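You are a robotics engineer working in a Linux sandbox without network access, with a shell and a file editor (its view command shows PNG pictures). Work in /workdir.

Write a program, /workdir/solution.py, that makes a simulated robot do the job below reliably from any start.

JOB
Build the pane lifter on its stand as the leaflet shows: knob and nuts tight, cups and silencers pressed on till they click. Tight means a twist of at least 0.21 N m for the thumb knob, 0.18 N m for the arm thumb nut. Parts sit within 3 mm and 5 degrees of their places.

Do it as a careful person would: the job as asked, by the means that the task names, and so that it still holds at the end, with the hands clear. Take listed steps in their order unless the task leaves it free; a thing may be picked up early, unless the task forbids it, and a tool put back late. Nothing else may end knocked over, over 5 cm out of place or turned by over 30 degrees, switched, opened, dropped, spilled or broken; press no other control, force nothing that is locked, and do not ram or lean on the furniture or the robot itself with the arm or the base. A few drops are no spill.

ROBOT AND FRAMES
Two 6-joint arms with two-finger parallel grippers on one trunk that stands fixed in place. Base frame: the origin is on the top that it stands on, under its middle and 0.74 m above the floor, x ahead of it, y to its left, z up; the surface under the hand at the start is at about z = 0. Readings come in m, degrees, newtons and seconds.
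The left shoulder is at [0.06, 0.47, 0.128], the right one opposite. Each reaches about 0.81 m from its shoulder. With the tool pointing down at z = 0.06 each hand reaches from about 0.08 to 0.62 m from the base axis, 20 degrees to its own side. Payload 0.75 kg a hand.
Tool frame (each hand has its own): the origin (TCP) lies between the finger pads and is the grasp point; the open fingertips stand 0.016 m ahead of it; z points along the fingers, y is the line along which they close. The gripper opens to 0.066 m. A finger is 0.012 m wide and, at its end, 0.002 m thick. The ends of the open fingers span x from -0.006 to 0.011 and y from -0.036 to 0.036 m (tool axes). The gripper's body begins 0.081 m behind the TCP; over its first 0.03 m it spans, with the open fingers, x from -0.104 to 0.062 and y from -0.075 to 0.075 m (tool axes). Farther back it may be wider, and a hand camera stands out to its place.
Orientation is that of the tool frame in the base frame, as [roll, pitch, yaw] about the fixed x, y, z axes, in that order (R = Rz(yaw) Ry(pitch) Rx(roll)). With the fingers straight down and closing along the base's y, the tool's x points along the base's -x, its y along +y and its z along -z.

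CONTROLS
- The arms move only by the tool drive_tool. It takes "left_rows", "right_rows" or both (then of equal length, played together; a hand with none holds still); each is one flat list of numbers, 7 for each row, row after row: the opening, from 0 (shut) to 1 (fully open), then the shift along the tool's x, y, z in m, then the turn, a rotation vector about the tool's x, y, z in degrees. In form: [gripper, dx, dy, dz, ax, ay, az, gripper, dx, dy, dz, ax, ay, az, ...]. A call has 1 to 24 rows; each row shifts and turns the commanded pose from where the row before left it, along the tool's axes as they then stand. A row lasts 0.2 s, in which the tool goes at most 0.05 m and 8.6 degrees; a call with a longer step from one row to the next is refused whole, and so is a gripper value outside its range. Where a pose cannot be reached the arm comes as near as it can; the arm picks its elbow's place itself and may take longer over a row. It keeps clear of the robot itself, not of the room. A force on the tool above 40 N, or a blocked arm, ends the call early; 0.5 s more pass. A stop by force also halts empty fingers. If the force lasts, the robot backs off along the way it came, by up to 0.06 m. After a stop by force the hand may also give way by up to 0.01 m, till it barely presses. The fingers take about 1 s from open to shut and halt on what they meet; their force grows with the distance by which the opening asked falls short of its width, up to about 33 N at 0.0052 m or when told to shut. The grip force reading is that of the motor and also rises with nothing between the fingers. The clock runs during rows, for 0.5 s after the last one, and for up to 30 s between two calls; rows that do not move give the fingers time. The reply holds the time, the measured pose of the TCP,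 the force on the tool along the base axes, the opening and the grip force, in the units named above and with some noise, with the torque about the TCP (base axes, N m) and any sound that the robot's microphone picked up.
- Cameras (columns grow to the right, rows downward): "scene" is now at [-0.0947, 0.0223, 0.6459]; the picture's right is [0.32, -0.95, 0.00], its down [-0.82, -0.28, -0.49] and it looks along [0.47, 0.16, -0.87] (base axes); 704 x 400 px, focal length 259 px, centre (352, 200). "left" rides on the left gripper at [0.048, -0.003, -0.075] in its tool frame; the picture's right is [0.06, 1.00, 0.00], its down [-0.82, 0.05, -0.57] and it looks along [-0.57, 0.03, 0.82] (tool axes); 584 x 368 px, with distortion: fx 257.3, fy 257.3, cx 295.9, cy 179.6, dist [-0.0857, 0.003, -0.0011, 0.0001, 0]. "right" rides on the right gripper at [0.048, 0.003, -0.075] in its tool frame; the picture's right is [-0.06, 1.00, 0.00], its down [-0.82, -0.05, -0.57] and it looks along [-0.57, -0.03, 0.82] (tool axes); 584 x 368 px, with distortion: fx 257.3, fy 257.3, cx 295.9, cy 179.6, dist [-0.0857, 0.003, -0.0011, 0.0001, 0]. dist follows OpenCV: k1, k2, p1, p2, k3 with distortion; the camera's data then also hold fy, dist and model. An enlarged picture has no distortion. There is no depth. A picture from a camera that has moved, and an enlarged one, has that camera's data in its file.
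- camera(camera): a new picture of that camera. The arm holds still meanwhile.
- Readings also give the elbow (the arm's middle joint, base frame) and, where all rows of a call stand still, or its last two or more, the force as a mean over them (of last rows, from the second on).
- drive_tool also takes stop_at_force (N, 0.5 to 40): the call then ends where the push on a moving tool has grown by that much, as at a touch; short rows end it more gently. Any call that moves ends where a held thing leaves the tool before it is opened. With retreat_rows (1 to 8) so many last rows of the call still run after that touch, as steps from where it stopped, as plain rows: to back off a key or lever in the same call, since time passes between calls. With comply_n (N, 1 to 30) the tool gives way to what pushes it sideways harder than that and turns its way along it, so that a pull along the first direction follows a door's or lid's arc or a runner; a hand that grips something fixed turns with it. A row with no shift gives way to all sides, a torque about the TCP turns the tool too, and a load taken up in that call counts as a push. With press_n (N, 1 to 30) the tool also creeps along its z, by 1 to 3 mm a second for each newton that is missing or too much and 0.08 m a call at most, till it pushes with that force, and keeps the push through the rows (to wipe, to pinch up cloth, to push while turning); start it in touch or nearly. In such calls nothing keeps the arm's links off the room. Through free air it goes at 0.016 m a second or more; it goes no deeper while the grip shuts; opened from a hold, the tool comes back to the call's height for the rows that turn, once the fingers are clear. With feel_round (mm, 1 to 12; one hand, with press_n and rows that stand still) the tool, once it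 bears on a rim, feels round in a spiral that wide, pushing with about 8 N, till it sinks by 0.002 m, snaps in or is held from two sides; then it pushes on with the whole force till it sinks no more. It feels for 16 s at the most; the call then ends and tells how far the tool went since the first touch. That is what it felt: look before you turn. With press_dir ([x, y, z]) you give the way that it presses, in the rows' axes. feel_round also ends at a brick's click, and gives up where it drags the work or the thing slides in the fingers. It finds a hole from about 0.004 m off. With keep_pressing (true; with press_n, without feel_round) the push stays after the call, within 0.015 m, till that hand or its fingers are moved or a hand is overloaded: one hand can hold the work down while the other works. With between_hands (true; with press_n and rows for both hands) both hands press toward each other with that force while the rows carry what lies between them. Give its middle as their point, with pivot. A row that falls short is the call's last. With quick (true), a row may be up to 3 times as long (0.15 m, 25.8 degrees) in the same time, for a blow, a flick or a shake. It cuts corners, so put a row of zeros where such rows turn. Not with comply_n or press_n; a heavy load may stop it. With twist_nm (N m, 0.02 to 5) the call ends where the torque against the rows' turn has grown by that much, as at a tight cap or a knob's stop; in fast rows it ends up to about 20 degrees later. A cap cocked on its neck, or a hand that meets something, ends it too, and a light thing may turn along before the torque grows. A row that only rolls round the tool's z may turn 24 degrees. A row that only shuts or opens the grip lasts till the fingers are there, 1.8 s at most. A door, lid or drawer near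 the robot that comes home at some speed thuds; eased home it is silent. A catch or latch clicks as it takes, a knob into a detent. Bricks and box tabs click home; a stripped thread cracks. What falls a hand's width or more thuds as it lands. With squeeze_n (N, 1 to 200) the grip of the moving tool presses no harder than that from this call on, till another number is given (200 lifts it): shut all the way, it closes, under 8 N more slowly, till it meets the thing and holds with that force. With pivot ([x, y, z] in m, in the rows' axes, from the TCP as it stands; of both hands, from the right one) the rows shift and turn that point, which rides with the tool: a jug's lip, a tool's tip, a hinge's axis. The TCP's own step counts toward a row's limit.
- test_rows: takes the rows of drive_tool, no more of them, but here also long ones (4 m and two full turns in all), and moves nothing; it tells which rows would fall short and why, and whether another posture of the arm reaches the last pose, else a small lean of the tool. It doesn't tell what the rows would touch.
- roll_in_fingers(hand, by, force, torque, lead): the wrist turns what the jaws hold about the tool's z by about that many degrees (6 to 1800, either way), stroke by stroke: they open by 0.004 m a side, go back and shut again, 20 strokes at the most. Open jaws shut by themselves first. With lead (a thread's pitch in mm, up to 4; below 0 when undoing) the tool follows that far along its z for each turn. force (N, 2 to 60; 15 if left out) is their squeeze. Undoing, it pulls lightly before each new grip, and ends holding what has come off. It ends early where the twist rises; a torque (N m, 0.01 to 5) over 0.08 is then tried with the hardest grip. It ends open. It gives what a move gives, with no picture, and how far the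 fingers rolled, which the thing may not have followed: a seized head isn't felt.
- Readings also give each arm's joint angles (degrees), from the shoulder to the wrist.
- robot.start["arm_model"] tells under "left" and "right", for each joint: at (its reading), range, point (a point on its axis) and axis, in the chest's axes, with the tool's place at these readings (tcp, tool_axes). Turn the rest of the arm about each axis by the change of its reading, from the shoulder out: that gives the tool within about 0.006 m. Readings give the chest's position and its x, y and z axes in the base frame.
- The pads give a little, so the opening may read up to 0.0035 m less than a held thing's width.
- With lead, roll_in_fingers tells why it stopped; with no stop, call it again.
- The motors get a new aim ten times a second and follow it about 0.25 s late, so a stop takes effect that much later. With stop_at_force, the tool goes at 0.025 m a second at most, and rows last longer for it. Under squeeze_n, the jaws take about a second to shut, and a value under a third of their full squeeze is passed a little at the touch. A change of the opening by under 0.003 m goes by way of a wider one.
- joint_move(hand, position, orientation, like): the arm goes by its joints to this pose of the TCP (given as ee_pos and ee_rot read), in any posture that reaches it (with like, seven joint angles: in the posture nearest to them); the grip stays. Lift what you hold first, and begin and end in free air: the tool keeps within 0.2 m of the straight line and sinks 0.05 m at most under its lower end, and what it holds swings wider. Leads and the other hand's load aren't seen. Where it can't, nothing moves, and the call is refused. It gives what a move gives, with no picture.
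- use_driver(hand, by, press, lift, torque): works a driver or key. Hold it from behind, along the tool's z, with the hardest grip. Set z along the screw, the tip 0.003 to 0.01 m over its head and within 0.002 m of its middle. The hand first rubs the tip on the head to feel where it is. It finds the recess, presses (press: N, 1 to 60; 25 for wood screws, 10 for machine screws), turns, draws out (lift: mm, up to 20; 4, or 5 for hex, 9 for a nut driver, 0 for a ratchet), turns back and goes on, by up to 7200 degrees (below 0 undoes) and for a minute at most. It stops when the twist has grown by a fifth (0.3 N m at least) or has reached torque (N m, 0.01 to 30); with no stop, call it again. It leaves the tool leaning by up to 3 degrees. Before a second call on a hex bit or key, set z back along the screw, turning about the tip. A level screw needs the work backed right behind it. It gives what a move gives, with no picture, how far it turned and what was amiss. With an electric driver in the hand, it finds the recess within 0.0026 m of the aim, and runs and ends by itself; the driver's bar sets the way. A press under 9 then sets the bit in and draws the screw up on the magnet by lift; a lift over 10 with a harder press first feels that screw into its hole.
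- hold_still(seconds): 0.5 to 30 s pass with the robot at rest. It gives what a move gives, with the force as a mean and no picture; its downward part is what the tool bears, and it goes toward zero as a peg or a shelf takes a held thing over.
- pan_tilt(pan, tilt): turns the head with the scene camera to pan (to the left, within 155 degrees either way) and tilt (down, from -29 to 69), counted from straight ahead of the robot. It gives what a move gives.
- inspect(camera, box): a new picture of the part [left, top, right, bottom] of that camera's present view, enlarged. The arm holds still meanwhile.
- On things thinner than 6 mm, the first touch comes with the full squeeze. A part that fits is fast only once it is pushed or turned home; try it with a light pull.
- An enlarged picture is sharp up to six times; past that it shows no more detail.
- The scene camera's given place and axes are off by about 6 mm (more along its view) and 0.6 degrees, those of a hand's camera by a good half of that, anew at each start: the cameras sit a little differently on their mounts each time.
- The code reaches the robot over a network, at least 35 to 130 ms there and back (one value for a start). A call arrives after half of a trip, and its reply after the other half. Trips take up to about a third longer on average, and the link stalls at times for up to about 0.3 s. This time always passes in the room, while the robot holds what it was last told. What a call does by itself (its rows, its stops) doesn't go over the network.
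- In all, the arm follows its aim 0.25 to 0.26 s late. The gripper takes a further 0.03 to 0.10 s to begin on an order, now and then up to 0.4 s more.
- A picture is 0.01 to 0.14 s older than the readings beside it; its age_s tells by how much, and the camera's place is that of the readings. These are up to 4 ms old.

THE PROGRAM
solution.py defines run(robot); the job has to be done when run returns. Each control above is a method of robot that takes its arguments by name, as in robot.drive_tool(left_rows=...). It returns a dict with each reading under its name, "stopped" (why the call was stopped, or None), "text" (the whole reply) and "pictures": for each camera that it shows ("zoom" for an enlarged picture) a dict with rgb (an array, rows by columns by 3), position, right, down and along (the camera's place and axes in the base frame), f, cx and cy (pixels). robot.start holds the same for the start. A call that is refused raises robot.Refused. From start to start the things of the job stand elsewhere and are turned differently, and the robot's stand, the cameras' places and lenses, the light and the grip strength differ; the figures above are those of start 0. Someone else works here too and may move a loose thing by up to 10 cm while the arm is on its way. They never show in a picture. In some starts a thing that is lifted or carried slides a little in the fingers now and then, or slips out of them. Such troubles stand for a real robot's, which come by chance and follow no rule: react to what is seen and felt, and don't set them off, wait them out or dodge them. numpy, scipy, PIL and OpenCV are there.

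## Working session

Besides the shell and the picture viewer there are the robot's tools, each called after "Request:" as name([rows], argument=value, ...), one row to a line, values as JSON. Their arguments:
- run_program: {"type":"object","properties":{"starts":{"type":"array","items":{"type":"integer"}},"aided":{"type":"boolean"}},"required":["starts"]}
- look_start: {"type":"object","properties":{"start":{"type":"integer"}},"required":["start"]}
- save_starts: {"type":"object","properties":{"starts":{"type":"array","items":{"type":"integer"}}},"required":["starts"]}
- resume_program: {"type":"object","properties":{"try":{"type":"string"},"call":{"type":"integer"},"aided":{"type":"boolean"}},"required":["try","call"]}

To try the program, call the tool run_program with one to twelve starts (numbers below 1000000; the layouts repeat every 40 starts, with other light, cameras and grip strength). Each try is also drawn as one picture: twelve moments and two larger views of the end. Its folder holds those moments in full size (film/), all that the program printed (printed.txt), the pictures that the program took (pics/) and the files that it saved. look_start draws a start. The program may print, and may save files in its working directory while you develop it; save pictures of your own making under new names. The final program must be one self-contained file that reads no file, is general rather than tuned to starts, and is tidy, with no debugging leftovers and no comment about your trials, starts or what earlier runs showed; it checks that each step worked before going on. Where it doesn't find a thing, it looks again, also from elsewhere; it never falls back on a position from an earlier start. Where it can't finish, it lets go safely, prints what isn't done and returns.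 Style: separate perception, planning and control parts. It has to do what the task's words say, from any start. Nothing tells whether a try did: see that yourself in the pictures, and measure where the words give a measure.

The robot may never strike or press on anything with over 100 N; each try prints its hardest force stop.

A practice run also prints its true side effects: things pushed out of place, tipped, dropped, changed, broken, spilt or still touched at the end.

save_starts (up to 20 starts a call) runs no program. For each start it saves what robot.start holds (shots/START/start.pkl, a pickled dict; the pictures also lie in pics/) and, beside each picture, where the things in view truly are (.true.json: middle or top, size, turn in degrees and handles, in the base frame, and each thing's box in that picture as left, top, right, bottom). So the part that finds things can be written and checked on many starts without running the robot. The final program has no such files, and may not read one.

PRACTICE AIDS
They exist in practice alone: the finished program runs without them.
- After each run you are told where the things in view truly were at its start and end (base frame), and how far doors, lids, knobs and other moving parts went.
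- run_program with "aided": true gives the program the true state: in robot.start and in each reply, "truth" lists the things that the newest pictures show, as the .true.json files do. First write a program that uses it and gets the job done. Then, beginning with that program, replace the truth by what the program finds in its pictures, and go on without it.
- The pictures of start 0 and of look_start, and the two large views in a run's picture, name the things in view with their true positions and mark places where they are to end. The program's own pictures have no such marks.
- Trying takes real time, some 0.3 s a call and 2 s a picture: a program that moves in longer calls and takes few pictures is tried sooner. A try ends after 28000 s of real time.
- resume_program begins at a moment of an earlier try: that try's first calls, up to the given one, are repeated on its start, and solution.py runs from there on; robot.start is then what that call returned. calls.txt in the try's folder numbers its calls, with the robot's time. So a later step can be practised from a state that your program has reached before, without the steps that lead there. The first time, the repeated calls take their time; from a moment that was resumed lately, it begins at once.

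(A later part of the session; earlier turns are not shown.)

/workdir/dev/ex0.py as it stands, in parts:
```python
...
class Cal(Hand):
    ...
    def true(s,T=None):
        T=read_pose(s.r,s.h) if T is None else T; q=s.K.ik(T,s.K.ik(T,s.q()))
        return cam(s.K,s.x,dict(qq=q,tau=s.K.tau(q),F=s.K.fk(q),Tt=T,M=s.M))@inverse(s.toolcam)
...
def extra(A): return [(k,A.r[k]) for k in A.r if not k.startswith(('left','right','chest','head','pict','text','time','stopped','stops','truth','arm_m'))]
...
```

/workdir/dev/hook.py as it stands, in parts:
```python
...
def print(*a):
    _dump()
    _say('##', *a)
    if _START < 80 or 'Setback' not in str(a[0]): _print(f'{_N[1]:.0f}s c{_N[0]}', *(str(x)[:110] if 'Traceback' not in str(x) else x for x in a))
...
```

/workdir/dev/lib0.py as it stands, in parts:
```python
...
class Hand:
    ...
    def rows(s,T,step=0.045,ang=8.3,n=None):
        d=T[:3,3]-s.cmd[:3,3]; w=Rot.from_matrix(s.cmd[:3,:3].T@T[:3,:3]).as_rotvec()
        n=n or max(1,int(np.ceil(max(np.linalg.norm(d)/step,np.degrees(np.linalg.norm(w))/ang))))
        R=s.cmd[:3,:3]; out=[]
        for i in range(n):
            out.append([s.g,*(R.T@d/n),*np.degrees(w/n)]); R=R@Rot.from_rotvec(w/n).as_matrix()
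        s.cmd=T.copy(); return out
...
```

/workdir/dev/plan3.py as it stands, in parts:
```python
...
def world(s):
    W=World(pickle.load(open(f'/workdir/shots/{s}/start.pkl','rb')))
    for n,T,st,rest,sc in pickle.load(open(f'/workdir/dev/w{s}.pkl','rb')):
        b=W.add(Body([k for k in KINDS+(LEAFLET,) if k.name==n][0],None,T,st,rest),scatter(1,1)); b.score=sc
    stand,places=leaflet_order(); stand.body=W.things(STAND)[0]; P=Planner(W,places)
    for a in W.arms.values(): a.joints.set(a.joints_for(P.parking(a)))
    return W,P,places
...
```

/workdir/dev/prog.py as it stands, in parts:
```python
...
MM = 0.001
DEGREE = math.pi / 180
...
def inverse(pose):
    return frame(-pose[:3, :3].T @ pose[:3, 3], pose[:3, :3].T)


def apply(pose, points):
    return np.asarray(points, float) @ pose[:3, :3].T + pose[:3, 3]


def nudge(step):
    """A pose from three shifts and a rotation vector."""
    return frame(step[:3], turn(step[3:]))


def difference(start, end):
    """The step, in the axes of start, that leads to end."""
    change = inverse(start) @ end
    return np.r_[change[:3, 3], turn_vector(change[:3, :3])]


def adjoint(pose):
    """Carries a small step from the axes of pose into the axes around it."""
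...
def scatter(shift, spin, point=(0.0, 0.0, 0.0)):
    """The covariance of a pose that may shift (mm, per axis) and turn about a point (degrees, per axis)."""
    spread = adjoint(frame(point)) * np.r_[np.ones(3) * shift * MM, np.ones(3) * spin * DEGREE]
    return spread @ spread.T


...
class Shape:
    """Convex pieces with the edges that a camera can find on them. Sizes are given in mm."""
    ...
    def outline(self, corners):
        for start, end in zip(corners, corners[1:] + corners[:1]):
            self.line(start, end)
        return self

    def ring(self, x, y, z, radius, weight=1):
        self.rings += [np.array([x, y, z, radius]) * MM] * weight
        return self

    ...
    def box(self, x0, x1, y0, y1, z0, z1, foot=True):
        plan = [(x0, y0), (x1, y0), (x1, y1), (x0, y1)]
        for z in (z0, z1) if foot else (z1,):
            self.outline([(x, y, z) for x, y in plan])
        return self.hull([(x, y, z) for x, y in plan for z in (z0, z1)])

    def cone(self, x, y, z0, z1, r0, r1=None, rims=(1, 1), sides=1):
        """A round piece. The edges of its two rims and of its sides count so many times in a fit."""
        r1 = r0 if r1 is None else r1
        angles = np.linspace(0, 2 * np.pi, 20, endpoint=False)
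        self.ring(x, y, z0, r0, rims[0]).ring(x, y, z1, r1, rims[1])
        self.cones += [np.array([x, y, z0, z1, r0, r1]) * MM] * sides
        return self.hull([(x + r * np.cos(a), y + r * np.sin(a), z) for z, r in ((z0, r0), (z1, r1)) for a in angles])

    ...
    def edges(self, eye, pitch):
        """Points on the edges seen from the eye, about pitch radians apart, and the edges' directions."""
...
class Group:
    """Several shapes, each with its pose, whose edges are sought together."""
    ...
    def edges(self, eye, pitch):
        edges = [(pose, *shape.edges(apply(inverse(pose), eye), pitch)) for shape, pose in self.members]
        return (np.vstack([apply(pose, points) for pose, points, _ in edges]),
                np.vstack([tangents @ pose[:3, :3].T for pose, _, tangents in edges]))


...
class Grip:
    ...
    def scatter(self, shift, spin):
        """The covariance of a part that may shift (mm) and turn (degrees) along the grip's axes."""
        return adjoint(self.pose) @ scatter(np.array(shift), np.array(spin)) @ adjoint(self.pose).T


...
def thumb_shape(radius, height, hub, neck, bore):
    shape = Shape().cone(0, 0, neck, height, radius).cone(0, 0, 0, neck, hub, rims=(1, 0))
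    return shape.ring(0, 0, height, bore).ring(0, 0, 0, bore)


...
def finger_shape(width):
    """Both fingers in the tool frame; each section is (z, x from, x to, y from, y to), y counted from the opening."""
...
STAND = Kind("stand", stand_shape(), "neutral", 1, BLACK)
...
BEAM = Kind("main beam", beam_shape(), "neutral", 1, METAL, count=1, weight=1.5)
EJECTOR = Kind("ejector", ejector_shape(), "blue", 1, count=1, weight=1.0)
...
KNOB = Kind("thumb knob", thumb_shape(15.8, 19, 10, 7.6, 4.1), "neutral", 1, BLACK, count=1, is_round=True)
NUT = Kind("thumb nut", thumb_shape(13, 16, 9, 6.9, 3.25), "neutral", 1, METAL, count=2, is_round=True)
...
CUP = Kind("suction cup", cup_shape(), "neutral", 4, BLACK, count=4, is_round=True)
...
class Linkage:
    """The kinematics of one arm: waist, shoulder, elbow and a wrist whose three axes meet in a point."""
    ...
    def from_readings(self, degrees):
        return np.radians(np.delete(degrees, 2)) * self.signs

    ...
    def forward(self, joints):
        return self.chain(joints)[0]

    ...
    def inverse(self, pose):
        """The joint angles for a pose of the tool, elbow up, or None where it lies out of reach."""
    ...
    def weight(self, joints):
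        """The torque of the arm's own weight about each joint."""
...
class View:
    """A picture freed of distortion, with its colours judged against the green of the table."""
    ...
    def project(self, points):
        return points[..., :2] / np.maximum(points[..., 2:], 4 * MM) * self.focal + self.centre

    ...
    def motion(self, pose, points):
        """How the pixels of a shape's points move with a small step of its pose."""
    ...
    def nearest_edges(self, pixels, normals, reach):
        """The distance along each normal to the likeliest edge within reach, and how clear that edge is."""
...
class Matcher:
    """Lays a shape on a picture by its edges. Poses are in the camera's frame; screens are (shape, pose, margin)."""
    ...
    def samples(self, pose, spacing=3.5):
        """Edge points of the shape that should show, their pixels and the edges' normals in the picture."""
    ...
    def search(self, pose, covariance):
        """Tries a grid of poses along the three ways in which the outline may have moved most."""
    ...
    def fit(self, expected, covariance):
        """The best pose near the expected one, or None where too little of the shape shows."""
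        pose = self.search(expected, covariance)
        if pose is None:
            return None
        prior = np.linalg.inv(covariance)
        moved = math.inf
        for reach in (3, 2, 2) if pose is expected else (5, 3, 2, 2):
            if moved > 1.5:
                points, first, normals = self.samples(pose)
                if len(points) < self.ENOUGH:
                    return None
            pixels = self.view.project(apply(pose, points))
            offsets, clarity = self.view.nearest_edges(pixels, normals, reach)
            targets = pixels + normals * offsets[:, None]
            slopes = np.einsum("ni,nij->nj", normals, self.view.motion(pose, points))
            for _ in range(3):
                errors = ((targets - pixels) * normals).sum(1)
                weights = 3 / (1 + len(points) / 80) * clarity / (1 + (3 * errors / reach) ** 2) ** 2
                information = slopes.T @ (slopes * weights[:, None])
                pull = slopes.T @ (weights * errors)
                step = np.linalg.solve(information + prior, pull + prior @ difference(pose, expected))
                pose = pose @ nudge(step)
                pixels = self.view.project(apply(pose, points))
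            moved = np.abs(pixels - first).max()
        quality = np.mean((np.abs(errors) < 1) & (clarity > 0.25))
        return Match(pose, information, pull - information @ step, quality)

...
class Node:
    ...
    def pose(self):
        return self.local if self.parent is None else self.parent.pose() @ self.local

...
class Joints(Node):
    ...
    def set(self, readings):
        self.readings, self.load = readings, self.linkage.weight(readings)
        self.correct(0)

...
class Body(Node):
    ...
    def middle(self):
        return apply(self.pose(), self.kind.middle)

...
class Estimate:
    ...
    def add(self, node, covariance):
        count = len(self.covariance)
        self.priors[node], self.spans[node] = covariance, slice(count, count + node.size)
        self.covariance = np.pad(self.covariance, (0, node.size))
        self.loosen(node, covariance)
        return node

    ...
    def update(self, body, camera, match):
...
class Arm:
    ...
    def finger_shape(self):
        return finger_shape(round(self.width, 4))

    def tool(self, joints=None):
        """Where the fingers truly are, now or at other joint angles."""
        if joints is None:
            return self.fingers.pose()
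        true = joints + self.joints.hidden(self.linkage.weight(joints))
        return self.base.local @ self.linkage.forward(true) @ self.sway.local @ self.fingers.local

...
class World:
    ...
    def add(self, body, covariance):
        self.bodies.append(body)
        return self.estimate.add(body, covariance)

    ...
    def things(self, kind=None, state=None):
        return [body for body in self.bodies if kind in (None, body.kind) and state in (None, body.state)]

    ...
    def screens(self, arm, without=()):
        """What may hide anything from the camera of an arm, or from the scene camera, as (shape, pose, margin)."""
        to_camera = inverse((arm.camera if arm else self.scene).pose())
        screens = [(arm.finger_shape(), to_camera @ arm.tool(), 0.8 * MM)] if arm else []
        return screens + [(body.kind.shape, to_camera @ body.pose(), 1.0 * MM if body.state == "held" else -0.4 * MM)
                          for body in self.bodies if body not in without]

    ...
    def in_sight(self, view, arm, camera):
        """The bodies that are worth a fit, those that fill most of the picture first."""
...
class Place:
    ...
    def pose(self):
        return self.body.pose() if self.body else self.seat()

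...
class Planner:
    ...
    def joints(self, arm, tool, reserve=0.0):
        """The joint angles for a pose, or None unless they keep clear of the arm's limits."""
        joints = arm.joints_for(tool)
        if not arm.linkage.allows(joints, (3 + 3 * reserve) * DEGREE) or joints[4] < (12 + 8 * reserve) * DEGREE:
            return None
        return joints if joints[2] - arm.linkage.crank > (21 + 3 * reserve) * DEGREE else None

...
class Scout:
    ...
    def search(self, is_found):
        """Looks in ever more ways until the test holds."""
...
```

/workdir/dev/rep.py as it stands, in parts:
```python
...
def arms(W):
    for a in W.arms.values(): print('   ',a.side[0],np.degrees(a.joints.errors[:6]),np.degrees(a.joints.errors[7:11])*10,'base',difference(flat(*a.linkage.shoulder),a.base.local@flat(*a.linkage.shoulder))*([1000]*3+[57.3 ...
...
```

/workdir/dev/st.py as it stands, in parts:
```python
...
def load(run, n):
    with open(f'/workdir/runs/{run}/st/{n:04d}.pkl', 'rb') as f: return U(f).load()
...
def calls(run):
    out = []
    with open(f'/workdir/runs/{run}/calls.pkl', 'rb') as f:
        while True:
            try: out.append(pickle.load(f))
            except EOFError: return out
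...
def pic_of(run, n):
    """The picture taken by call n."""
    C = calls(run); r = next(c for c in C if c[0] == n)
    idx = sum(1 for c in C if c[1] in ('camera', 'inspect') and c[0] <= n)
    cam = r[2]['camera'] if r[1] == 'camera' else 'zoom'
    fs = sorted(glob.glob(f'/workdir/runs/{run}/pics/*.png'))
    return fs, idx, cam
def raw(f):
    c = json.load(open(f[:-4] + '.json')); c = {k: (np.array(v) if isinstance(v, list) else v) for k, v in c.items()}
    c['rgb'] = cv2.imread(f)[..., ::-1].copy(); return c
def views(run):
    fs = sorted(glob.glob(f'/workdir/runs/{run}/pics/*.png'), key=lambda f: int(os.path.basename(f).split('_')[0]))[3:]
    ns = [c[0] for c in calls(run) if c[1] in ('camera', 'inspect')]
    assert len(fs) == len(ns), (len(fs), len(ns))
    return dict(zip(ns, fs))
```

```bash
cd /workdir/dev; cat > kin3.py <<'EOF'
"""collects camera poses by rigid fits to the assembly"""
from st import *
import re
def collect(run):
    dumps = sorted(glob.glob(f'/workdir/runs/{run}/st/*.pkl'))
    P = load(run, int(dumps[-1][-8:-4])); W = P.world; V = views(run)
    done_at, looks = {}, {}
    for l in open(f'/workdir/runs/{run}/log.txt'):
        m = re.search(r' c(\d+) DONE (.*) aside', l)
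        if m: done_at[m.group(2)] = int(m.group(1))
        m = re.search(r' c(\d+)  look ([lr]) (.*)', l)
        if m: looks[int(m.group(1))] = m.group(3)
    stand = P.places[0].base.body; S = stand.pose()
    def ideal(p): return np.eye(4) if p.base is None else ideal(p.base) @ p.local
    C = {c[0]: c for c in calls(run)}; rows = []
    for n, f in V.items():
        if 'left' not in f and 'right' not in f: continue
        arm = W.arms['left' if 'left' in f else 'right']; txt = looks.get(n, '')
        if 'sta' not in txt or re.search(r'(bea|eje|arm)\*', txt): continue
        v = View(raw(f)); j = arm.linkage.inverse(v.given_pose @ inverse(arm.mount))
        ms = [m for m in C if m < n and arm.side + '_joint angles' in C[m][3]]; r = C[ms[-1]][3]
        j0 = arm.linkage.from_readings(r[arm.side + '_joint angles']); arm.width = r[arm.side + '_gripper_width']
        if j is None or np.abs(j - j0).max() > 1: j = j0
        js = np.array([arm.linkage.from_readings(C[m][3][arm.side + '_joint angles']) for m in ms[-12:]]); way = np.zeros(6)
        for a, b in zip(js, js[1:]): way = np.clip(way + (b - a) / (0.5 * DEGREE), -1, 1)
        arm.sway.local = np.eye(4); arm.joints.set(j)
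        ps = [p for p in P.places if done_at.get(p.name, 1e9) <= n and p.kind in (BEAM, EJECTOR, KNOB, NUT)]
        others = [p for p in P.places if done_at.get(p.name, 1e9) <= n and p not in ps]
        Cm = inverse(arm.camera.pose())
        scr = [(arm.finger_shape(), Cm @ arm.tool(), 1 * MM)] + [(p.kind.shape, Cm @ p.pose(), 1 * MM) for p in others]
        if '*' in txt: scr.append((Shape().cone(0, 0, -15, 25, 22), Cm @ arm.tool(), 1 * MM))
        g = Group([(STAND.shape, np.eye(4))] + [(p.kind.shape, inverse(S) @ p.pose()) for p in ps])
        m = Matcher(v, g, scr).fit(Cm @ S, scatter(3, 1))
        m = m and Matcher(v, g, scr).fit(m.pose, scatter(2, 1))
        if not m or m.quality < 0.7: continue
        rows.append(dict(n=n, side=arm.side, q=j, way=way, pose=m.pose, info=m.information, held='*' in txt, quality=m.quality))
    pickle.dump((P, rows) and dict(S=S, rows=rows, arms={s: dict(mount=a.mount, base=a.base.local, err=a.joints.errors, cam=a.camera.local, model=C[0][3]['arm_model'][s], chest=C[0][3]['chest position']) for s, a in W.arms.items()}), open(f'/tmp/kin_{run}.pkl', 'wb'))
    print(run, len(rows))
for run in sys.argv[1:]: collect(run)
EOF
ls ../runs/037_start0/st 2>&1 | head -2; (OMP_NUM_THREADS=1 python3 kin3.py 038_start19 038_start49 & OMP_NUM_THREADS=1 python3 kin3.py 038_start17; wait)
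```

```text
ls: cannot access '../runs/037_start0/st': No such file or directory
038_start17 70
038_start19 64
038_start49 12
```

```bash
cd /workdir/dev; cat > kin4.py <<'EOF'
from st import *
from scipy.optimize import least_squares
def fit(run, side, extra, verbose=False):
    D = pickle.load(open(f'/tmp/kin_{run}.pkl', 'rb')); A = D['arms'][side]; rows = [r for r in D['rows'] if r['side'] == side]
    L = Linkage(A['model'], np.array(A['chest'])); S = D['S']
    for r in rows:
        r['load'] = L.weight(r['q']); cov = np.linalg.inv(r['info'] + 1e-2 * np.eye(6)) + scatter(0.15, 0.08)
        r['W'] = np.linalg.cholesky(np.linalg.inv(cov)).T; r['cov'] = cov
    F = lambda r: extra(r)
    k = F(rows[0]).shape[1]
    sig = np.r_[np.ones(3) * 5e-3, np.radians([.5] * 3), np.ones(3) * 3e-3, np.radians([.4] * 3), np.radians([1.2, 1.2, 1, 3.3, 2.2, 2.8]), np.radians([1e-4, .1, .1, .15, .3, 1e-4]), np.radians([.5] * k)]
    def cam(p, r): return nudge(p[:6]) @ L.forward(r['q'] + p[12:18] + p[18:24] * r['load'] + F(r) @ p[24:]) @ A['mount'] @ nudge(p[6:12])
    def res(p): return np.r_[np.concatenate([r['W'] @ difference(r['pose'], inverse(cam(p, r)) @ S) for r in rows]), p / sig]
    p0 = np.r_[difference(np.eye(4), A['base']), difference(A['mount'], A['cam']), A['err'], np.zeros(k)]
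    s = least_squares(res, p0, x_scale=sig, loss='soft_l1', f_scale=2, max_nfev=12)
    e = res(s.x)[:6 * len(rows)].reshape(-1, 6); out = []
    for r in rows:
        T = S @ inverse(r['pose']) @ inverse(A['mount']); M = cam(s.x, r) @ inverse(A['mount']); d = difference(M, T)
        Ad = adjoint(inverse(inverse(S) @ T)); sd = np.sqrt(np.diag(Ad @ r['cov'] @ Ad.T))
        if sd[:2].max() < 0.6e-3: out.append(np.r_[d[:3] * 1000, np.degrees(d[3:])])
        if verbose and sd[:2].max() < 0.6e-3: print(r['n'], 'H' * r['held'], np.degrees(r['q']).round().astype(int), r['way'].round().astype(int), d[:3] * 1000, np.degrees(d[3:]), 'sd %.1f' % (sd[:3].max() * 1000))
    print(run, side, len(rows), 'chi %.2f' % np.sqrt((e ** 2).mean()), 'rms', np.sqrt((np.array(out) ** 2).mean(0)).round(2).tolist(), len(out), np.degrees(s.x[24:]).round(2).tolist())
models = dict(none=lambda r: np.zeros((6, 0)), way=lambda r: np.diag(r['way']), sign=lambda r: np.diag(np.tanh(r['load'] / 0.03))[:, 3:5],
              sin=lambda r: np.c_[np.diag(np.sin(r['q'])), np.diag(np.cos(r['q']))])
if __name__ == '__main__':
  for name, m in models.items():
    print('==', name)
    for run in sys.argv[1:]:
        for side in ('left', 'right'): fit(run, side, m)
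EOF
OMP_NUM_THREADS=1 python3 kin4.py 038_start19 038_start17
```

```text
== none
038_start19 left 26 chi 1.09 rms [0.37, 0.35, 0.64, 0.21, 0.14, 0.17] 10 []
038_start19 right 38 chi 1.25 rms [0.59, 0.49, 1.06, 0.23, 0.27, 0.16] 22 []
038_start17 left 49 chi 1.46 rms [0.45, 0.8, 1.02, 0.16, 0.25, 0.13] 28 []
038_start17 right 21 chi 0.97 rms [0.6, 0.25, 0.84, 0.13, 0.22, 0.12] 11 []
== way
038_start19 left 26 chi 1.08 rms [0.37, 0.35, 0.63, 0.21, 0.14, 0.16] 10 [-0.0, 0.0, -0.01, -0.02, -0.01, 0.01]
038_start19 right 38 chi 1.21 rms [0.57, 0.5, 1.02, 0.22, 0.25, 0.16] 22 [-0.02, -0.02, 0.01, -0.04, 0.01, -0.07]
038_start17 left 49 chi 1.43 rms [0.44, 0.77, 1.01, 0.17, 0.24, 0.13] 28 [-0.02, -0.0, 0.01, 0.01, 0.0, -0.05]
038_start17 right 21 chi 0.91 rms [0.6, 0.27, 0.75, 0.13, 0.23, 0.12] 11 [-0.01, 0.0, -0.02, -0.02, 0.01, 0.04]
== sign
038_start19 left 26 chi 1.08 rms [0.42, 0.35, 0.63, 0.2, 0.14, 0.16] 10 [0.08, -0.08]
038_start19 right 38 chi 1.25 rms [0.58, 0.47, 1.06, 0.23, 0.27, 0.16] 22 [0.02, 0.06]
038_start17 left 49 chi 1.46 rms [0.45, 0.78, 1.0, 0.16, 0.25, 0.13] 28 [-0.05, 0.03]
038_start17 right 21 chi 0.96 rms [0.6, 0.24, 0.86, 0.14, 0.2, 0.13] 11 [-0.04, -0.05]
== sin
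038_start19 left 26 chi 0.95 rms [0.31, 0.34, 0.64, 0.19, 0.16, 0.14] 10 [-0.19, 0.22, 0.32, 0.12, 0.21, 0.09, 0.25, -0.12, -0.29, 0.02, -0.55, 0.08]
038_start19 right 38 chi 0.95 rms [0.34, 0.36, 0.93, 0.18, 0.16, 0.14] 22 [-0.3, 0.45, -0.5, -0.04, -0.13, -0.12, -0.8, 0.62, -0.28, 0.17, 0.18, 0.04]
038_start17 left 49 chi 1.16 rms [0.4, 0.56, 0.84, 0.17, 0.23, 0.13] 28 [-0.31, 0.64, 0.02, -0.04, 0.47, -0.04, 0.32, 0.6, -0.51, 0.6, -0.25, -0.03]
038_start17 right 21 chi 0.88 rms [0.47, 0.29, 0.64, 0.12, 0.2, 0.09] 11 [-0.05, 0.34, -0.32, 0.39, 0.23, -0.02, -0.49, -0.13, -0.16, 0.1, 0.17, 0.06]
```

```bash
cd /workdir/runs; ls 037_start0 038_start17 | head -30; cd ../dev; cat > t.py <<'EOF'
from st import *
for f in sorted(glob.glob('/workdir/runs/*/calls.pkl')):
    run = f.split('/')[3]
    try: C = calls(run)
    except Exception: continue
    T = {}
    for c in C[-60:]:
        for t in c[3].get('truth') or []:
            if t['centre'][2] > 0.06: T[(t['name'], *np.round(np.array(t['centre'][:2]) / 0.01 + 0.123).tolist())] = t
    def pts(w): return np.array(sorted([t['centre'][:2] for t in T.values() if w in t['name']], key=lambda p: p[1])) * 1000
    n, a, s, sl = pts('nut'), pts('cross arm'), pts('silencer'), pts('sleeve')
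    if len(n) == 2: print(run, 'nuts', n[1] - n[0], 'arms', a[-1] - a[0], 'sil', s[-1] - s[0] if len(s) else '', 'sl', (sl - n.mean(0)).ravel() if len(sl) else '', [t['yaw'] for t in T.values() if 'cross' in t['name'] or 'beam' in t['name'] or 'eject' in t['name']])
EOF
OMP_NUM_THREADS=1 python3 t.py
```

```text
037_start0:
calls.pkl
calls.txt
film
film.png
log.txt
ov
pics
printed.txt
solution.py

038_start17:
calls.pkl
calls.txt
film
film.png
log.txt
ov
pics
printed.txt
solution.py
st
038_start17 nuts [ -1. 194.] arms [ -3. 195.] sil [-1. 82.] sl [-58.5 -97.   60.5 -97.  -61.5  95.   59.5  97. ] [-90.0, 90.0, -89.0, 90.0]
038_start19 nuts [  1. 194.] arms [  0. 194.] sil [ 0. 82.] sl [ 59.5 -98.  -60.5 -97.   59.5  97.  -59.5  97. ] [90.0, -90.0, 89.0, -90.0]
```

```bash
cd /workdir; python3 - <<'EOF'
import json,glob,collections
S=collections.defaultdict(collections.Counter)
for f in glob.glob('shots/*/pics/*scene.true.json')+glob.glob('shots/*/*scene.true.json'):
    d=json.load(open(f)); d=d if isinstance(d,list) else d.get('things') or next(iter(d.values()))
    for t in d: S[t['name']][tuple(t.get('size',()))]+=1
for k,v in S.items(): print(k,dict(v))
print([t for t in d if 'beam' in t['name']])
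EOF
cd dev; cat > t.py <<'EOF'
from st import *
for run in ('038_start17', '038_start19', '038_start49'):
    seen = set()
    for c in calls(run):
        row = tuple((t['name'][-4:], *np.round(np.array(t['centre']) * 1000).astype(int).tolist()) for t in c[3].get('truth') or [] if t['centre'][2] > 0.06 and t['centre'][2] < 0.094 and t['name'][-4:] in ('beam', ' arm', ' nut', 'knob'))
        if len(row) >= 5 and row not in seen and c[1] == 'camera': seen.add(row); print(run, c[0], row)
EOF
OMP_NUM_THREADS=1 python3 t.py | cut -c1-220 | head -20
```

```text
main beam {(0.236, 0.032, 0.036): 20}
vacuum ejector {(0.106, 0.032, 0.022): 20}
cross arm {(0.024, 0.146, 0.05): 40}
buffer sleeve {(0.018, 0.017, 0.024): 80}
thumb knob {(0.032, 0.03, 0.019): 20}
arm thumb nut {(0.026, 0.025, 0.016): 40}
exhaust silencer {(0.016, 0.016, 0.031): 40}
bellows suction cup {(0.04, 0.04, 0.031): 60}
[{'name': 'main beam', 'centre': [0.052, 0.273, 0.018], 'size': [0.236, 0.032, 0.036], 'yaw': -113.0, 'tilt': 0, 'foot_top_z': [0.0, 0.036], 'box': [199, 197, 292, 261]}]
038_start17 505 (('beam', 310, 80, 68), (' arm', 309, 177, 87), (' arm', 312, -18, 87), ('knob', 310, 80, 93), (' nut', 310, 177, 88))
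038_start17 553 (('beam', 310, 80, 68), (' arm', 309, 177, 87), (' arm', 312, -18, 87), ('knob', 310, 80, 93), (' nut', 310, 177, 82))
038_start17 584 (('beam', 310, 80, 68), (' arm', 309, 177, 87), (' arm', 312, -18, 87), ('knob', 310, 80, 93), (' nut', 310, 177, 82), (' nut', 311, -17, 88))
038_start17 628 (('beam', 310, 80, 68), (' arm', 309, 177, 87), (' arm', 312, -18, 87), ('knob', 310, 80, 93), (' nut', 310, 177, 82), (' nut', 311, -17, 82))
038_start19 445 (('beam', 360, 30, 68), (' arm', 359, -67, 87), (' arm', 359, 127, 87), ('knob', 360, 30, 93), (' nut', 360, 127, 88))
038_start19 497 (('beam', 360, 30, 68), (' arm', 359, -67, 87), (' arm', 359, 127, 87), ('knob', 360, 30, 93), (' nut', 360, 127, 82))
038_start19 597 (('beam', 360, 30, 68), (' arm', 359, -67, 87), (' arm', 359, 127, 87), ('knob', 360, 30, 93), (' nut', 359, -67, 88), (' nut', 360, 127, 82))
038_start19 646 (('beam', 360, 30, 68), (' arm', 359, -67, 87), (' arm', 359, 127, 87), ('knob', 360, 30, 93), (' nut', 359, -67, 82), (' nut', 360, 127, 82))
038_start19 1150 (('beam', 360, 30, 68), (' arm', 359, -67, 87), (' arm', 359, 127, 87), ('knob', 360, 30, 93), (' nut', 360, -67, 82), (' nut', 360, 127, 82))
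```

```bash
cd /workdir; sed -n '/^class Shape/,$p' parts/a_geom.py
```

```text
class Shape:
    """Convex pieces with the edges that a camera can find on them. Sizes are given in mm."""

    def __init__(self):
        self.solids, self.lines, self.rings, self.cones = [], [], [], []

    def line(self, start, end):
        self.lines.append((np.array(start, float) * MM, np.array(end, float) * MM))
        return self

    def outline(self, corners):
        for start, end in zip(corners, corners[1:] + corners[:1]):
            self.line(start, end)
        return self

    def ring(self, x, y, z, radius, weight=1):
        self.rings += [np.array([x, y, z, radius]) * MM] * weight
        return self

    def hull(self, corners):
        self.solids.append(Solid(np.array(corners, float) * MM))
        return self

    def box(self, x0, x1, y0, y1, z0, z1, foot=True):
        plan = [(x0, y0), (x1, y0), (x1, y1), (x0, y1)]
        for z in (z0, z1) if foot else (z1,):
            self.outline([(x, y, z) for x, y in plan])
        return self.hull([(x, y, z) for x, y in plan for z in (z0, z1)])

    def cone(self, x, y, z0, z1, r0, r1=None, rims=(1, 1), sides=1):
        """A round piece. The edges of its two rims and of its sides count so many times in a fit."""
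        r1 = r0 if r1 is None else r1
        angles = np.linspace(0, 2 * np.pi, 20, endpoint=False)
        self.ring(x, y, z0, r0, rims[0]).ring(x, y, z1, r1, rims[1])
        self.cones += [np.array([x, y, z0, z1, r0, r1]) * MM] * sides
        return self.hull([(x + r * np.cos(a), y + r * np.sin(a), z) for z, r in ((z0, r0), (z1, r1)) for a in angles])

    @cached_property
    def corners(self):
        return np.vstack([solid.corners for solid in self.solids])

    @cached_property
    def ball(self):
        return ball_around(self.corners)

    @cached_property
    def balls(self):
        return np.array([ball_around(solid.corners) for solid in self.solids])

    def skin(self, spacing):
        return np.vstack([solid.skin(spacing) for solid in self.solids])

    def gaps(self, points):
        """How far each of the points lies outside the shape."""
        return np.min([(points @ solid.normals.T + solid.offsets).max(1) for solid in self.solids], axis=0)

    def distance(self, points, far):
        """How far the nearest of the points lies outside the shape, at most `far`."""
        points = points[np.all((points > self.corners.min(0) - far) & (points < self.corners.max(0) + far), axis=1)]
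        return self.gaps(points).min(initial=far) if len(points) else far

    def hides(self, eye, points, margin):
        """Which of the points the shape, grown by a margin, hides from the eye."""
        rays, hidden = points - eye, np.zeros(len(points), bool)
        for solid, near in zip(self.solids, grazes(rays, self.balls - np.append(eye, 0))):
            near &= ~hidden
            if near.any():
                hidden[near] = solid.hides(eye, rays[near], margin)
        return hidden

    def contours(self, eye):
        """The straight edges, and the lines along which the round sides turn away from the eye."""
        lines = list(self.lines)
        for x, y, z0, z1, r0, r1 in self.cones:
            cosine = (r0 + (r1 - r0) * (eye[2] - z0) / (z1 - z0)) / max(math.hypot(eye[0] - x, eye[1] - y), 1e-9)
            for side in (-1, 1) if abs(cosine) < 1 else ():
                angle = math.atan2(eye[1] - y, eye[0] - x) + side * math.acos(cosine)
                lines.append([(x + r * math.cos(angle), y + r * math.sin(angle), z) for z, r in ((z0, r0), (z1, r1))])
        return np.array(lines).reshape(-1, 2, 3)

    def edges(self, eye, pitch):
        """Points on the edges seen from the eye, about pitch radians apart, and the edges' directions."""
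        starts, ends = self.contours(eye).transpose(1, 0, 2)
        line, share = spread_out(np.minimum(np.linalg.norm(unit(ends - eye) - unit(starts - eye), axis=1) / pitch, 60))
        rings = np.array(self.rings).reshape(-1, 4)
        counts = np.minimum(2 * np.pi * rings[:, 3] / np.linalg.norm(rings[:, :3] - eye, axis=1) / pitch, 72)
        ring, turns = spread_out(counts * (counts >= 5))
        cos, sin = np.cos(2 * np.pi * turns), np.sin(2 * np.pi * turns)
        points = np.vstack([starts[line] + share[:, None] * (ends - starts)[line],
                            rings[ring, :3] + rings[ring, 3:] * np.array([cos, sin, 0 * cos]).T])
        tangents = np.vstack([unit(ends - starts)[line], np.array([-sin, cos, 0 * cos]).T])
        shown = ~self.hides(eye, points, -0.03 * MM)
        return points[shown], tangents[shown]


class Group:
    """Several shapes, each with its pose, whose edges are sought together."""

    def __init__(self, members):
        self.members = members

    def edges(self, eye, pitch):
        edges = [(pose, *shape.edges(apply(inverse(pose), eye), pitch)) for shape, pose in self.members]
        return (np.vstack([apply(pose, points) for pose, points, _ in edges]),
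                np.vstack([tangents @ pose[:3, :3].T for pose, _, tangents in edges]))
```

```bash
cd /workdir/dev; cat > meas.py <<'EOF'
"""re-measures shape parameters from saved pictures"""
from st import *
def stand(p):
    shape = Shape().box(-p['hx'], p['hx'], -p['hy'], p['hy'], 0, p['h'])
    shape.outline([(-p['l0'], -p['ly'], p['h']), (-p['l1'], -p['ly'], p['h']), (-p['l1'], p['ly'], p['h']), (-p['l0'], p['ly'], p['h'])])
    shape.cone(0, 0, p['h'], p['z1'], 20, rims=(0, 0), sides=0).cone(0, 0, p['z1'], p['z2'], p['r'])
    shape.cone(0, 0, p['z2'], p['z3'], p['rs'], rims=(0, 0))
    for side in (-1, 1):
        shape.cone(0, p['peg'] * side, p['z2'], 64, p['rp'], rims=(0, 0))
        for end in (-1, 1): shape.ring(p['sx'] * end, p['sy'] * side, p['sz'], p['sr']).ring(p['sx'] * end, p['sy'] * side, p['sz'], p['sr2'])
    return shape
def beam(p):
    shape = Shape().box(-p['hx'], p['hx'], -p['hy'], p['hy'], 0, p['h']).ring(0, 0, p['h'], p['r0'])
    for end in (-1, 1):
        shape.ring(p['peg'] * end, 0, p['h'], p['r1']).cone(p['stud'] * end, 0, p['h'], p['top'], p['rs'], rims=(0, 4), sides=3)
        for near, far in ((p['a'], p['b']), (p['c'], p['hx'])): shape.box(near * end, far * end, -p['hy'], p['hy'], p['h'], p['rib'], foot=False)
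    return shape
def ejector(p):
    shape = Shape().box(-p['hx'], p['hx'], -p['hy'], p['hy'], 0, p['h']).ring(0, 0, p['h'], p['r0'])
    for end in (-1, 1): shape.ring(p['peg'] * end, 0, p['h'], p['r1']).ring(p['port'] * end, 0, p['h'], p['r2'])
    return shape
def arm(p):
    shape = Shape().box(-p['hx'], p['hx'], -p['hy'], p['hy'], 0, p['h']).ring(0, 0, p['h'], p['r0'], weight=3)
    for end in (-1, 1): shape.cone(p['post'] * end, 0, p['h'], p['z1'], p['r1'], sides=0).cone(p['post'] * end, 0, p['z1'], p['top'], p['r2'], rims=(0, 1))
    return shape
def thumb(p): return thumb_shape(p['r'], p['h'], p['hub'], p['neck'], p['bore'])
def sleeve(p): return Shape().cone(0, 0, 0, p['h'], p['r']).ring(0, 0, p['h'], p['bore']).ring(0, 0, 0, p['bore'])
def silencer(p):
    shape = Shape().cone(0, 0, p['z1'], p['z2'], p['r'], rims=(1, 0)).cone(0, 0, 0, p['z1'], p['r0'], rims=(1, 0))
    return shape.cone(0, 0, p['z2'], p['h'], p['r'], p['rt'], rims=(1, 0), sides=0)
def cup(p):
    shape = Shape().cone(0, 0, 19.5, 29.5, 10.4, p['r'], rims=(0, 0)).cone(0, 0, 29.5, p['h'], p['r'], rims=(0, 1), sides=0)
    shape.cone(0, 0, p['zb'], 19.5, p['rb'], 10.4, rims=(1, 0)).cone(0, 0, 12, p['zb'], 10.4, p['rb'], rims=(0, 0))
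    return shape.cone(0, 0, 0, 12, p['r0'], rims=(1, 0)).ring(0, 0, 0, 4.2)
M = {'stand': (stand, dict(hx=59.8, hy=74.8, h=6.9, l0=54, l1=39.3, ly=40.6, z1=34, z2=49.4, r=34, z3=95.5, rs=3.6, peg=22, rp=2.4, sx=47.4, sy=62.5, sz=8.3, sr=4.8, sr2=2), ('hx', 'hy')),
     'main beam': (beam, dict(hx=117.8, hy=16, h=11.7, r0=4.45, peg=22, r1=2.9, stud=97.8, top=36, rs=2.7, a=78, b=84.5, c=111.4, rib=15.3), ('hx',)),
     'ejector': (ejector, dict(hx=52.9, hy=15.9, h=22, r0=4.4, peg=22.1, r1=2.95, port=41.2, r2=4.17), ('hx',)),
     'cross arm': (arm, dict(hx=72.9, hy=12, h=11.5, r0=3.3, post=60, z1=14.8, r1=8.9, top=50, r2=3.85), ('hx',)),
     'thumb knob': (thumb, dict(r=15.8, h=19, hub=10, neck=7.6, bore=4.1), ('h',)), 'thumb nut': (thumb, dict(r=13, h=16, hub=9, neck=6.9, bore=3.25), ('h',)),
     'sleeve': (sleeve, dict(h=24, r=8.85, bore=4.4), ('h',)), 'silencer': (silencer, dict(z1=9.2, z2=30, r=7.9, r0=3.9, h=31, rt=6.9), ('h',)),
     'suction cup': (cup, dict(r=19.8, h=31, zb=14.6, rb=14.2, r0=9.9), ('h',))}
over = json.load(open('/tmp/over.json')) if os.path.exists('/tmp/over.json') else {}
for k, o in over.items(): M[k][1].update(o)
SH = {k: (f(p), [f({**p, n: p[n] + 0.02}) for n in p]) for k, (f, p, _) in M.items()}
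def one(v, name, pose, screens, cov):
    shape, others = SH[name]; mt = Matcher(v, shape, screens); m = mt.fit(pose, cov)
    if not m or m.quality < 0.7: return
    pts, px, nr = mt.samples(m.pose)
    if len(pts) < 25: return
    off, cl = v.nearest_edges(px, nr, 2); w = 3 / (1 + len(pts) / 80) * cl / (1 + (1.2 * off) ** 2) ** 2
    Jp = np.einsum('ni,nij->nj', nr, v.motion(m.pose, pts)); cols = []
    for o in others:
        q = o.edges(inverse(m.pose)[:3, 3], 3.5 / v.focal)[0]; d, i = cKDTree(q).query(pts)
        cols.append(np.where(d < 0.06 * MM, ((v.project(apply(m.pose, q[i])) - px) * nr).sum(1), 0) / 0.02)
    J = np.c_[np.array(cols).T, Jp]; H = J.T @ (J * w[:, None]); g = J.T @ (w * off); k = len(cols)
    A = H[:k, k:] @ np.linalg.inv(H[k:, k:] + np.linalg.inv(cov))
    return H[:k, :k] - A @ H[k:, :k], g[:k] - A @ g[k:]
out = []
for run in sys.argv[2:]:
    V = views(run) if int(run.split('start')[1]) < 80 else None
    if V is None:
        fs = sorted(glob.glob(f'/workdir/runs/{run}/pics/*.png'), key=lambda f: int(os.path.basename(f).split('_')[0]))[3:]
        V = dict(zip([c[0] for c in calls(run) if c[1] in ('camera', 'inspect')], fs))
    dumps = np.array([int(f[-8:-4]) for f in glob.glob(f'/workdir/runs/{run}/st/*.pkl')]); cache = {}
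    for n, f in V.items():
        if 'left' not in f and 'right' not in f: continue
        later = dumps[dumps >= n]; d = later.min() if len(later) else dumps.max()
        if d not in cache: cache = {d: load(run, d)}
        W = cache[d].world; a = W.arms['left' if 'left' in f else 'right']; v = View(raw(f)); j = a.linkage.inverse(v.given_pose @ inverse(a.mount))
        if j is None: continue
        a.sway.local = np.eye(4); a.joints.set(j); C = inverse(a.camera.pose())
        for b in W.in_sight(v, a, a.camera):
            if b.state == 'held' or b.kind.name not in M or np.linalg.norm((C @ b.pose())[:3, 3]) > 0.3: continue
            r = one(v, b.kind.name, C @ b.pose(), W.screens(a, [b] + W.things(state='held')), scatter(2.5, 0.5))
            if r: out.append((b.kind.name, run, *r))
pickle.dump(out, open(f'/tmp/meas{sys.argv[1]}.pkl', 'wb'))
EOF
cat > meas2.py <<'EOF'
import sys; sys.argv = ['x', 'x']
exec(open('/workdir/dev/meas.py').read().split('SH = ')[0])
R = pickle.load(open('/tmp/measA.pkl', 'rb')) + pickle.load(open('/tmp/measB.pkl', 'rb')); new = {}
for name, (f, p, fixed) in M.items():
    def solve(rs):
        H = sum(r[2] for r in rs) + np.diag([1e6 if n in fixed else 4 for n in p]); return np.linalg.solve(H, sum(r[3] for r in rs))
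    rs = [r for r in R if r[0] == name]; d = solve(rs); per = np.array([solve([r for r in rs if r[1] == run]) for run in {r[1] for r in rs}])
    print(name, len(rs), ' '.join('%s %.2f%+.2f(%.2f)' % (n, p[n], x, s) for n, x, s in zip(p, d, per.std(0))))
    new[name] = {n: round(p[n] + x, 2) for n, x in zip(p, d)}
json.dump(new, open('/tmp/over_new.json', 'w'))
EOF
rm -f /tmp/over.json; export OMP_NUM_THREADS=1; time (python3 meas.py A 038_start17 038_start80 038_start81 038_start49 & python3 meas.py B 038_start19 038_start84 038_start85; wait); python3 meas2.py
```

```text
stand 308 hx 59.80-0.00(0.00) hy 74.80+0.00(0.00) h 6.90-0.21(0.20) l0 54.00+0.37(0.19) l1 39.30+0.20(0.16) ly 40.60-0.00(0.10) z1 34.00-0.43(0.13) z2 49.40-0.40(0.13) r 34.00+0.04(0.05) z3 95.50-0.00(0.00) rs 3.60+0.08(0.03) peg 22.00+0.09(0.05) rp 2.40-0.06(0.03) sx 47.40-0.11(0.09) sy 62.50-0.10(0.14) sz 8.30+0.20(0.11) sr 4.80-0.03(0.04) sr2 2.00-0.10(0.04)
main beam 183 hx 117.80-0.00(0.00) hy 16.00+0.08(0.06) h 11.70-0.01(0.19) r0 4.45-0.11(0.09) peg 22.00+0.02(0.04) r1 2.90-0.10(0.08) stud 97.80-0.05(0.12) top 36.00-0.13(0.12) rs 2.70+0.00(0.04) a 78.00-0.11(0.08) b 84.50-0.18(0.10) c 111.40-0.10(0.16) rib 15.30+0.05(0.13)
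ejector 139 hx 52.90+0.00(0.00) hy 15.90+0.02(0.05) h 22.00-0.44(0.13) r0 4.40-0.03(0.09) peg 22.10-0.03(0.04) r1 2.95+0.03(0.10) port 41.20-0.09(0.06) r2 4.17-0.03(0.09)
cross arm 252 hx 72.90+0.00(0.00) hy 12.00-0.01(0.02) h 11.50-0.36(0.11) r0 3.30-0.01(0.08) post 60.00+0.03(0.05) z1 14.80-0.16(0.12) r1 8.90+0.01(0.05) top 50.00-0.37(0.20) r2 3.85+0.04(0.02)
thumb knob 107 r 15.80-0.01(0.10) h 19.00-0.00(0.00) hub 10.00-0.13(0.09) neck 7.60+0.05(0.18) bore 4.10+0.04(0.07)
thumb nut 108 r 13.00-0.03(0.06) h 16.00+0.00(0.00) hub 9.00-0.00(0.06) neck 6.90-0.18(0.10) bore 3.25+0.06(0.08)
sleeve 215 h 24.00-0.00(0.00) r 8.85+0.04(0.04) bore 4.40-0.00(0.10)
silencer 90 z1 9.20-0.20(0.08) z2 30.00-0.08(0.07) r 7.90-0.02(0.01) r0 3.90-0.03(0.08) h 31.00+0.00(0.00) rt 6.90+0.00(0.00)
suction cup 237 r 19.80+0.01(0.02) h 31.00-0.00(0.00) zb 14.60+0.02(0.05) rb 14.20+0.06(0.07) r0 9.90-0.02(0.10)
real	2m10.269s
user	3m13.811s
sys	0m2.504s
```

```bash
cd /workdir/dev; cat > t.py <<'EOF'
from st import *
for run in ('038_start17', '038_start19'):
    P = load(run, max(int(f[-8:-4]) for f in glob.glob(f'/workdir/runs/{run}/st/*.pkl')))
    print(run, ' | '.join('%s %s' % (p.name[-6:], (p.body.local[:3, 3] * 1000).round(1).tolist()) for p in P.places if p.body))
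    T = calls(run)[0][3]['truth']; P = load(run, min(int(f[-8:-4]) for f in glob.glob(f'/workdir/runs/{run}/st/*.pkl')))
    A, B = [], []
    for b in P.world.things(state='loose'):
        t = min(T, key=lambda t: np.linalg.norm(np.array(t['centre'][:2]) - b.middle()[:2]))
        if np.linalg.norm(np.array(t['centre'][:2]) - b.middle()[:2]) < 0.012: A.append(complex(*b.middle()[:2])); B.append(complex(*t['centre'][:2]))
    A, B = np.array(A), np.array(B); A -= A.mean(); B -= B.mean(); z = (A * B.conj()).sum() / (B * B.conj()).sum()
    print(' scale of estimate', abs(z), len(A), np.abs(A - z * B) * 1000)
EOF
OMP_NUM_THREADS=1 python3 t.py; grep -h "DONE.*nut\|DONE.*arm" ../runs/03[78]_start*/log.txt | cut -d' ' -f4-12 | sort | awk '{k=$1" "$3; s[k]+=$5; n[k]++} END {for (k in s) print k, s[k]/n[k]}'
```

```text
038_start17 n beam [0.5, -0.4, 49.8] | jector [0.6, -0.5, 61.8] | b knob [-0.4, 0.1, 83.7] | ss arm [97.4, 0.9, 12.0] | ss arm [-97.3, -0.8, 12.3] | mb nut [97.7, -0.2, 23.4] | mb nut [-97.3, -0.4, 23.6] | lencer [40.8, 0.5, 13.8] | lencer [-41.1, 0.3, 13.9] | sleeve [-58.9, 0.1, 18.0] | sleeve [59.6, 0.2, 16.2] | sleeve [-60.2, -0.7, 16.9] | sleeve [59.0, -0.1, 16.0] | ft cup [-59.9, -0.3, 40.6] | ft cup [60.3, -0.4, 40.2] | ht cup [-60.2, 0.8, 40.1] | ht cup [60.0, 0.5, 40.9]
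 scale of estimate 1.003470854485723 14 [1.5 1.  1.9 0.7 0.4 1.1 0.6 0.9 1.  0.5 0.3 0.3 0.3 0.7]
038_start19 n beam [-0.4, 0.4, 49.7] | jector [-0.4, 0.4, 61.7] | b knob [-0.1, 0.1, 83.5] | ss arm [98.1, 0.2, 11.0] | ss arm [-97.6, 0.3, 11.9] | mb nut [97.4, -0.2, 23.5] | mb nut [-97.1, -0.3, 23.8] | lencer [41.1, -0.0, 14.4] | lencer [-41.0, -0.5, 13.2] | sleeve [-57.8, 0.2, 18.0] | sleeve [60.2, 0.4, 16.0] | sleeve [-60.3, 0.1, 15.3] | sleeve [59.6, 0.3, 16.5] | ft cup [-59.5, 0.3, 41.4] | ft cup [60.8, -0.8, 40.1] | ht cup [-59.6, 0.3, 40.3] | ht cup [60.4, 0.1, 40.5]
 scale of estimate 1.0042284234334913 13 [0.3 0.4 0.5 0.6 0.5 0.8 0.7 0.5 0.5 0.8 0.4 0.6 0.2]
left nut 0.654545
left arm 0.48
right nut 0.8
right arm 0.581818
```

```bash
cd /workdir; dev/lg 038_start84 318 420 | grep -v " look\| reach" | head -30; cd dev; cat > t.py <<'EOF'
from st import *
C = calls('038_start84')
P = load('038_start84', sorted(n for n in (int(f[-8:-4]) for f in glob.glob('/workdir/runs/038_start84/st/*.pkl')) if n > 330)[0])
for b in P.world.things(CUP) + P.world.things(NUT) + P.world.things(KNOB): print(b.kind.name, b.rest, b.middle() * 1000)
T = {}
for c in C:
    if 335 < c[0] < 520:
        for t in c[3].get('truth') or []:
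            if 'cup' in t['name'] or 'nut' in t['name'] or 'knob' in t['name']: T[(t['name'], *t['centre'], t['tilt'])] = c[0]
for k, v in T.items(): print(k, v)
EOF
OMP_NUM_THREADS=1 python3 t.py
```

```text
c320 WOULD MOUNT far left cup
c321 INJECT suction cup row 3
c322 ## Setback: the right arm was stopped: the held thing left the tool
c323  forget suction cup held [ 342.7 -397.1   82.3]
c326  add suction cup inverted [ 264.1 -451.9]
c326 PICK thumb nut inverted right [ 327.8 -218.1    4.6] lean 45  cpu 70
c333  forget thumb nut loose [ 327.8 -218.1    4.5]
c333  add silencer upright [ 322.5 -217.8]
c333 ## Setback: the thumb nut is not as it was seen
c336  forget silencer loose [ 322.5 -217.9   19.6]
c336  add thumb nut inverted [ 328.  -218.1]
c336 PICK suction cup inverted right [ 263.9 -451.9    9.7] lean 45  cpu 74
c347 PUT lying spill [130.  102.7] lean 25
c359  lower 7.0 -> -3.0: 0.5/-0.4 0.5/-0.4 1.6/0.1 1.5/1.6 1.7/3.5  F [2.3, 5.1, 7.5]
c361  forget suction cup held [122.7 121.6  22.6]
c364  add suction cup lying [130.  114.2]
c364 PICK thumb nut inverted right [ 328.1 -218.2    4.5] lean 45  cpu 83
c370  forget thumb nut loose [ 328.1 -218.2    4.4]
c370  add silencer upright [ 324.3 -214.7]
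c370 ## Setback: the thumb nut is not as it was seen
c373  forget silencer loose [ 324.3 -214.7   19.6]
c373  add thumb nut inverted [ 328.1 -218.2]
c373 PICK suction cup lying left [130.  114.2  16.2] lean 45  cpu 89
c386 WOULD MOUNT far left cup
c389  load True
c389 PUT upright  [260. 260.] lean 25
c399  lower 7.0 -> -3.0: 0.2/0.3 0.3/0.0 0.5/0.5 0.9/1.5 1.3/3.5  F [-3.4, 0.8, 15.3]
c403 PICK thumb nut inverted right [ 328.2 -218.2    4.4] lean 45  cpu 96
c411  forget thumb nut loose [ 328.1 -218.3    4.4]
c411  add silencer upright [ 323.3 -216.5]
suction cup upright [ 445.4 -448.    21.2]
suction cup upright [ 185.8 -406.3   21.2]
suction cup upright [ 80.3 180.4  21.5]
suction cup inverted [ 264.  -451.9    9.7]
thumb nut upright [ 131.4 -287.3   11.4]
thumb knob upright [ 372.7 -330.6   13.3]
('thumb knob', 0.376, -0.329, 0.01, 0) 519
('arm thumb nut', 0.331, -0.217, 0.008, 180) 423
('bellows suction cup', 0.084, 0.18, 0.016, 0) 519
('bellows suction cup', 0.189, -0.405, 0.016, 0) 519
('arm thumb nut', 0.135, -0.286, 0.008, 0) 519
('bellows suction cup', 0.448, -0.446, 0.016, 0) 519
('arm thumb nut', 0.33, -0.218, 0.008, 180) 424
('arm thumb nut', 0.331, -0.218, 0.052, 180) 425
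('arm thumb nut', 0.137, -0.04, 0.111, 104) 426
('arm thumb nut', 0.141, 0.177, 0.056, 90) 429
('arm thumb nut', 0.141, 0.176, 0.055, 90) 430
('arm thumb nut', 0.141, 0.176, 0.054, 90) 431
('arm thumb nut', 0.142, 0.175, 0.032, 90) 432
('arm thumb nut', 0.142, 0.175, 0.018, 90) 433
('arm thumb nut', 0.144, 0.175, 0.017, 90) 434
('arm thumb nut', 0.143, 0.175, 0.015, 90) 435
('arm thumb nut', 0.142, 0.175, 0.013, 90) 437
('arm thumb nut', 0.142, 0.176, 0.013, 90) 438
('arm thumb nut', 0.143, 0.176, 0.013, 90) 439
('arm thumb nut', 0.139, 0.176, 0.012, 90) 519
```

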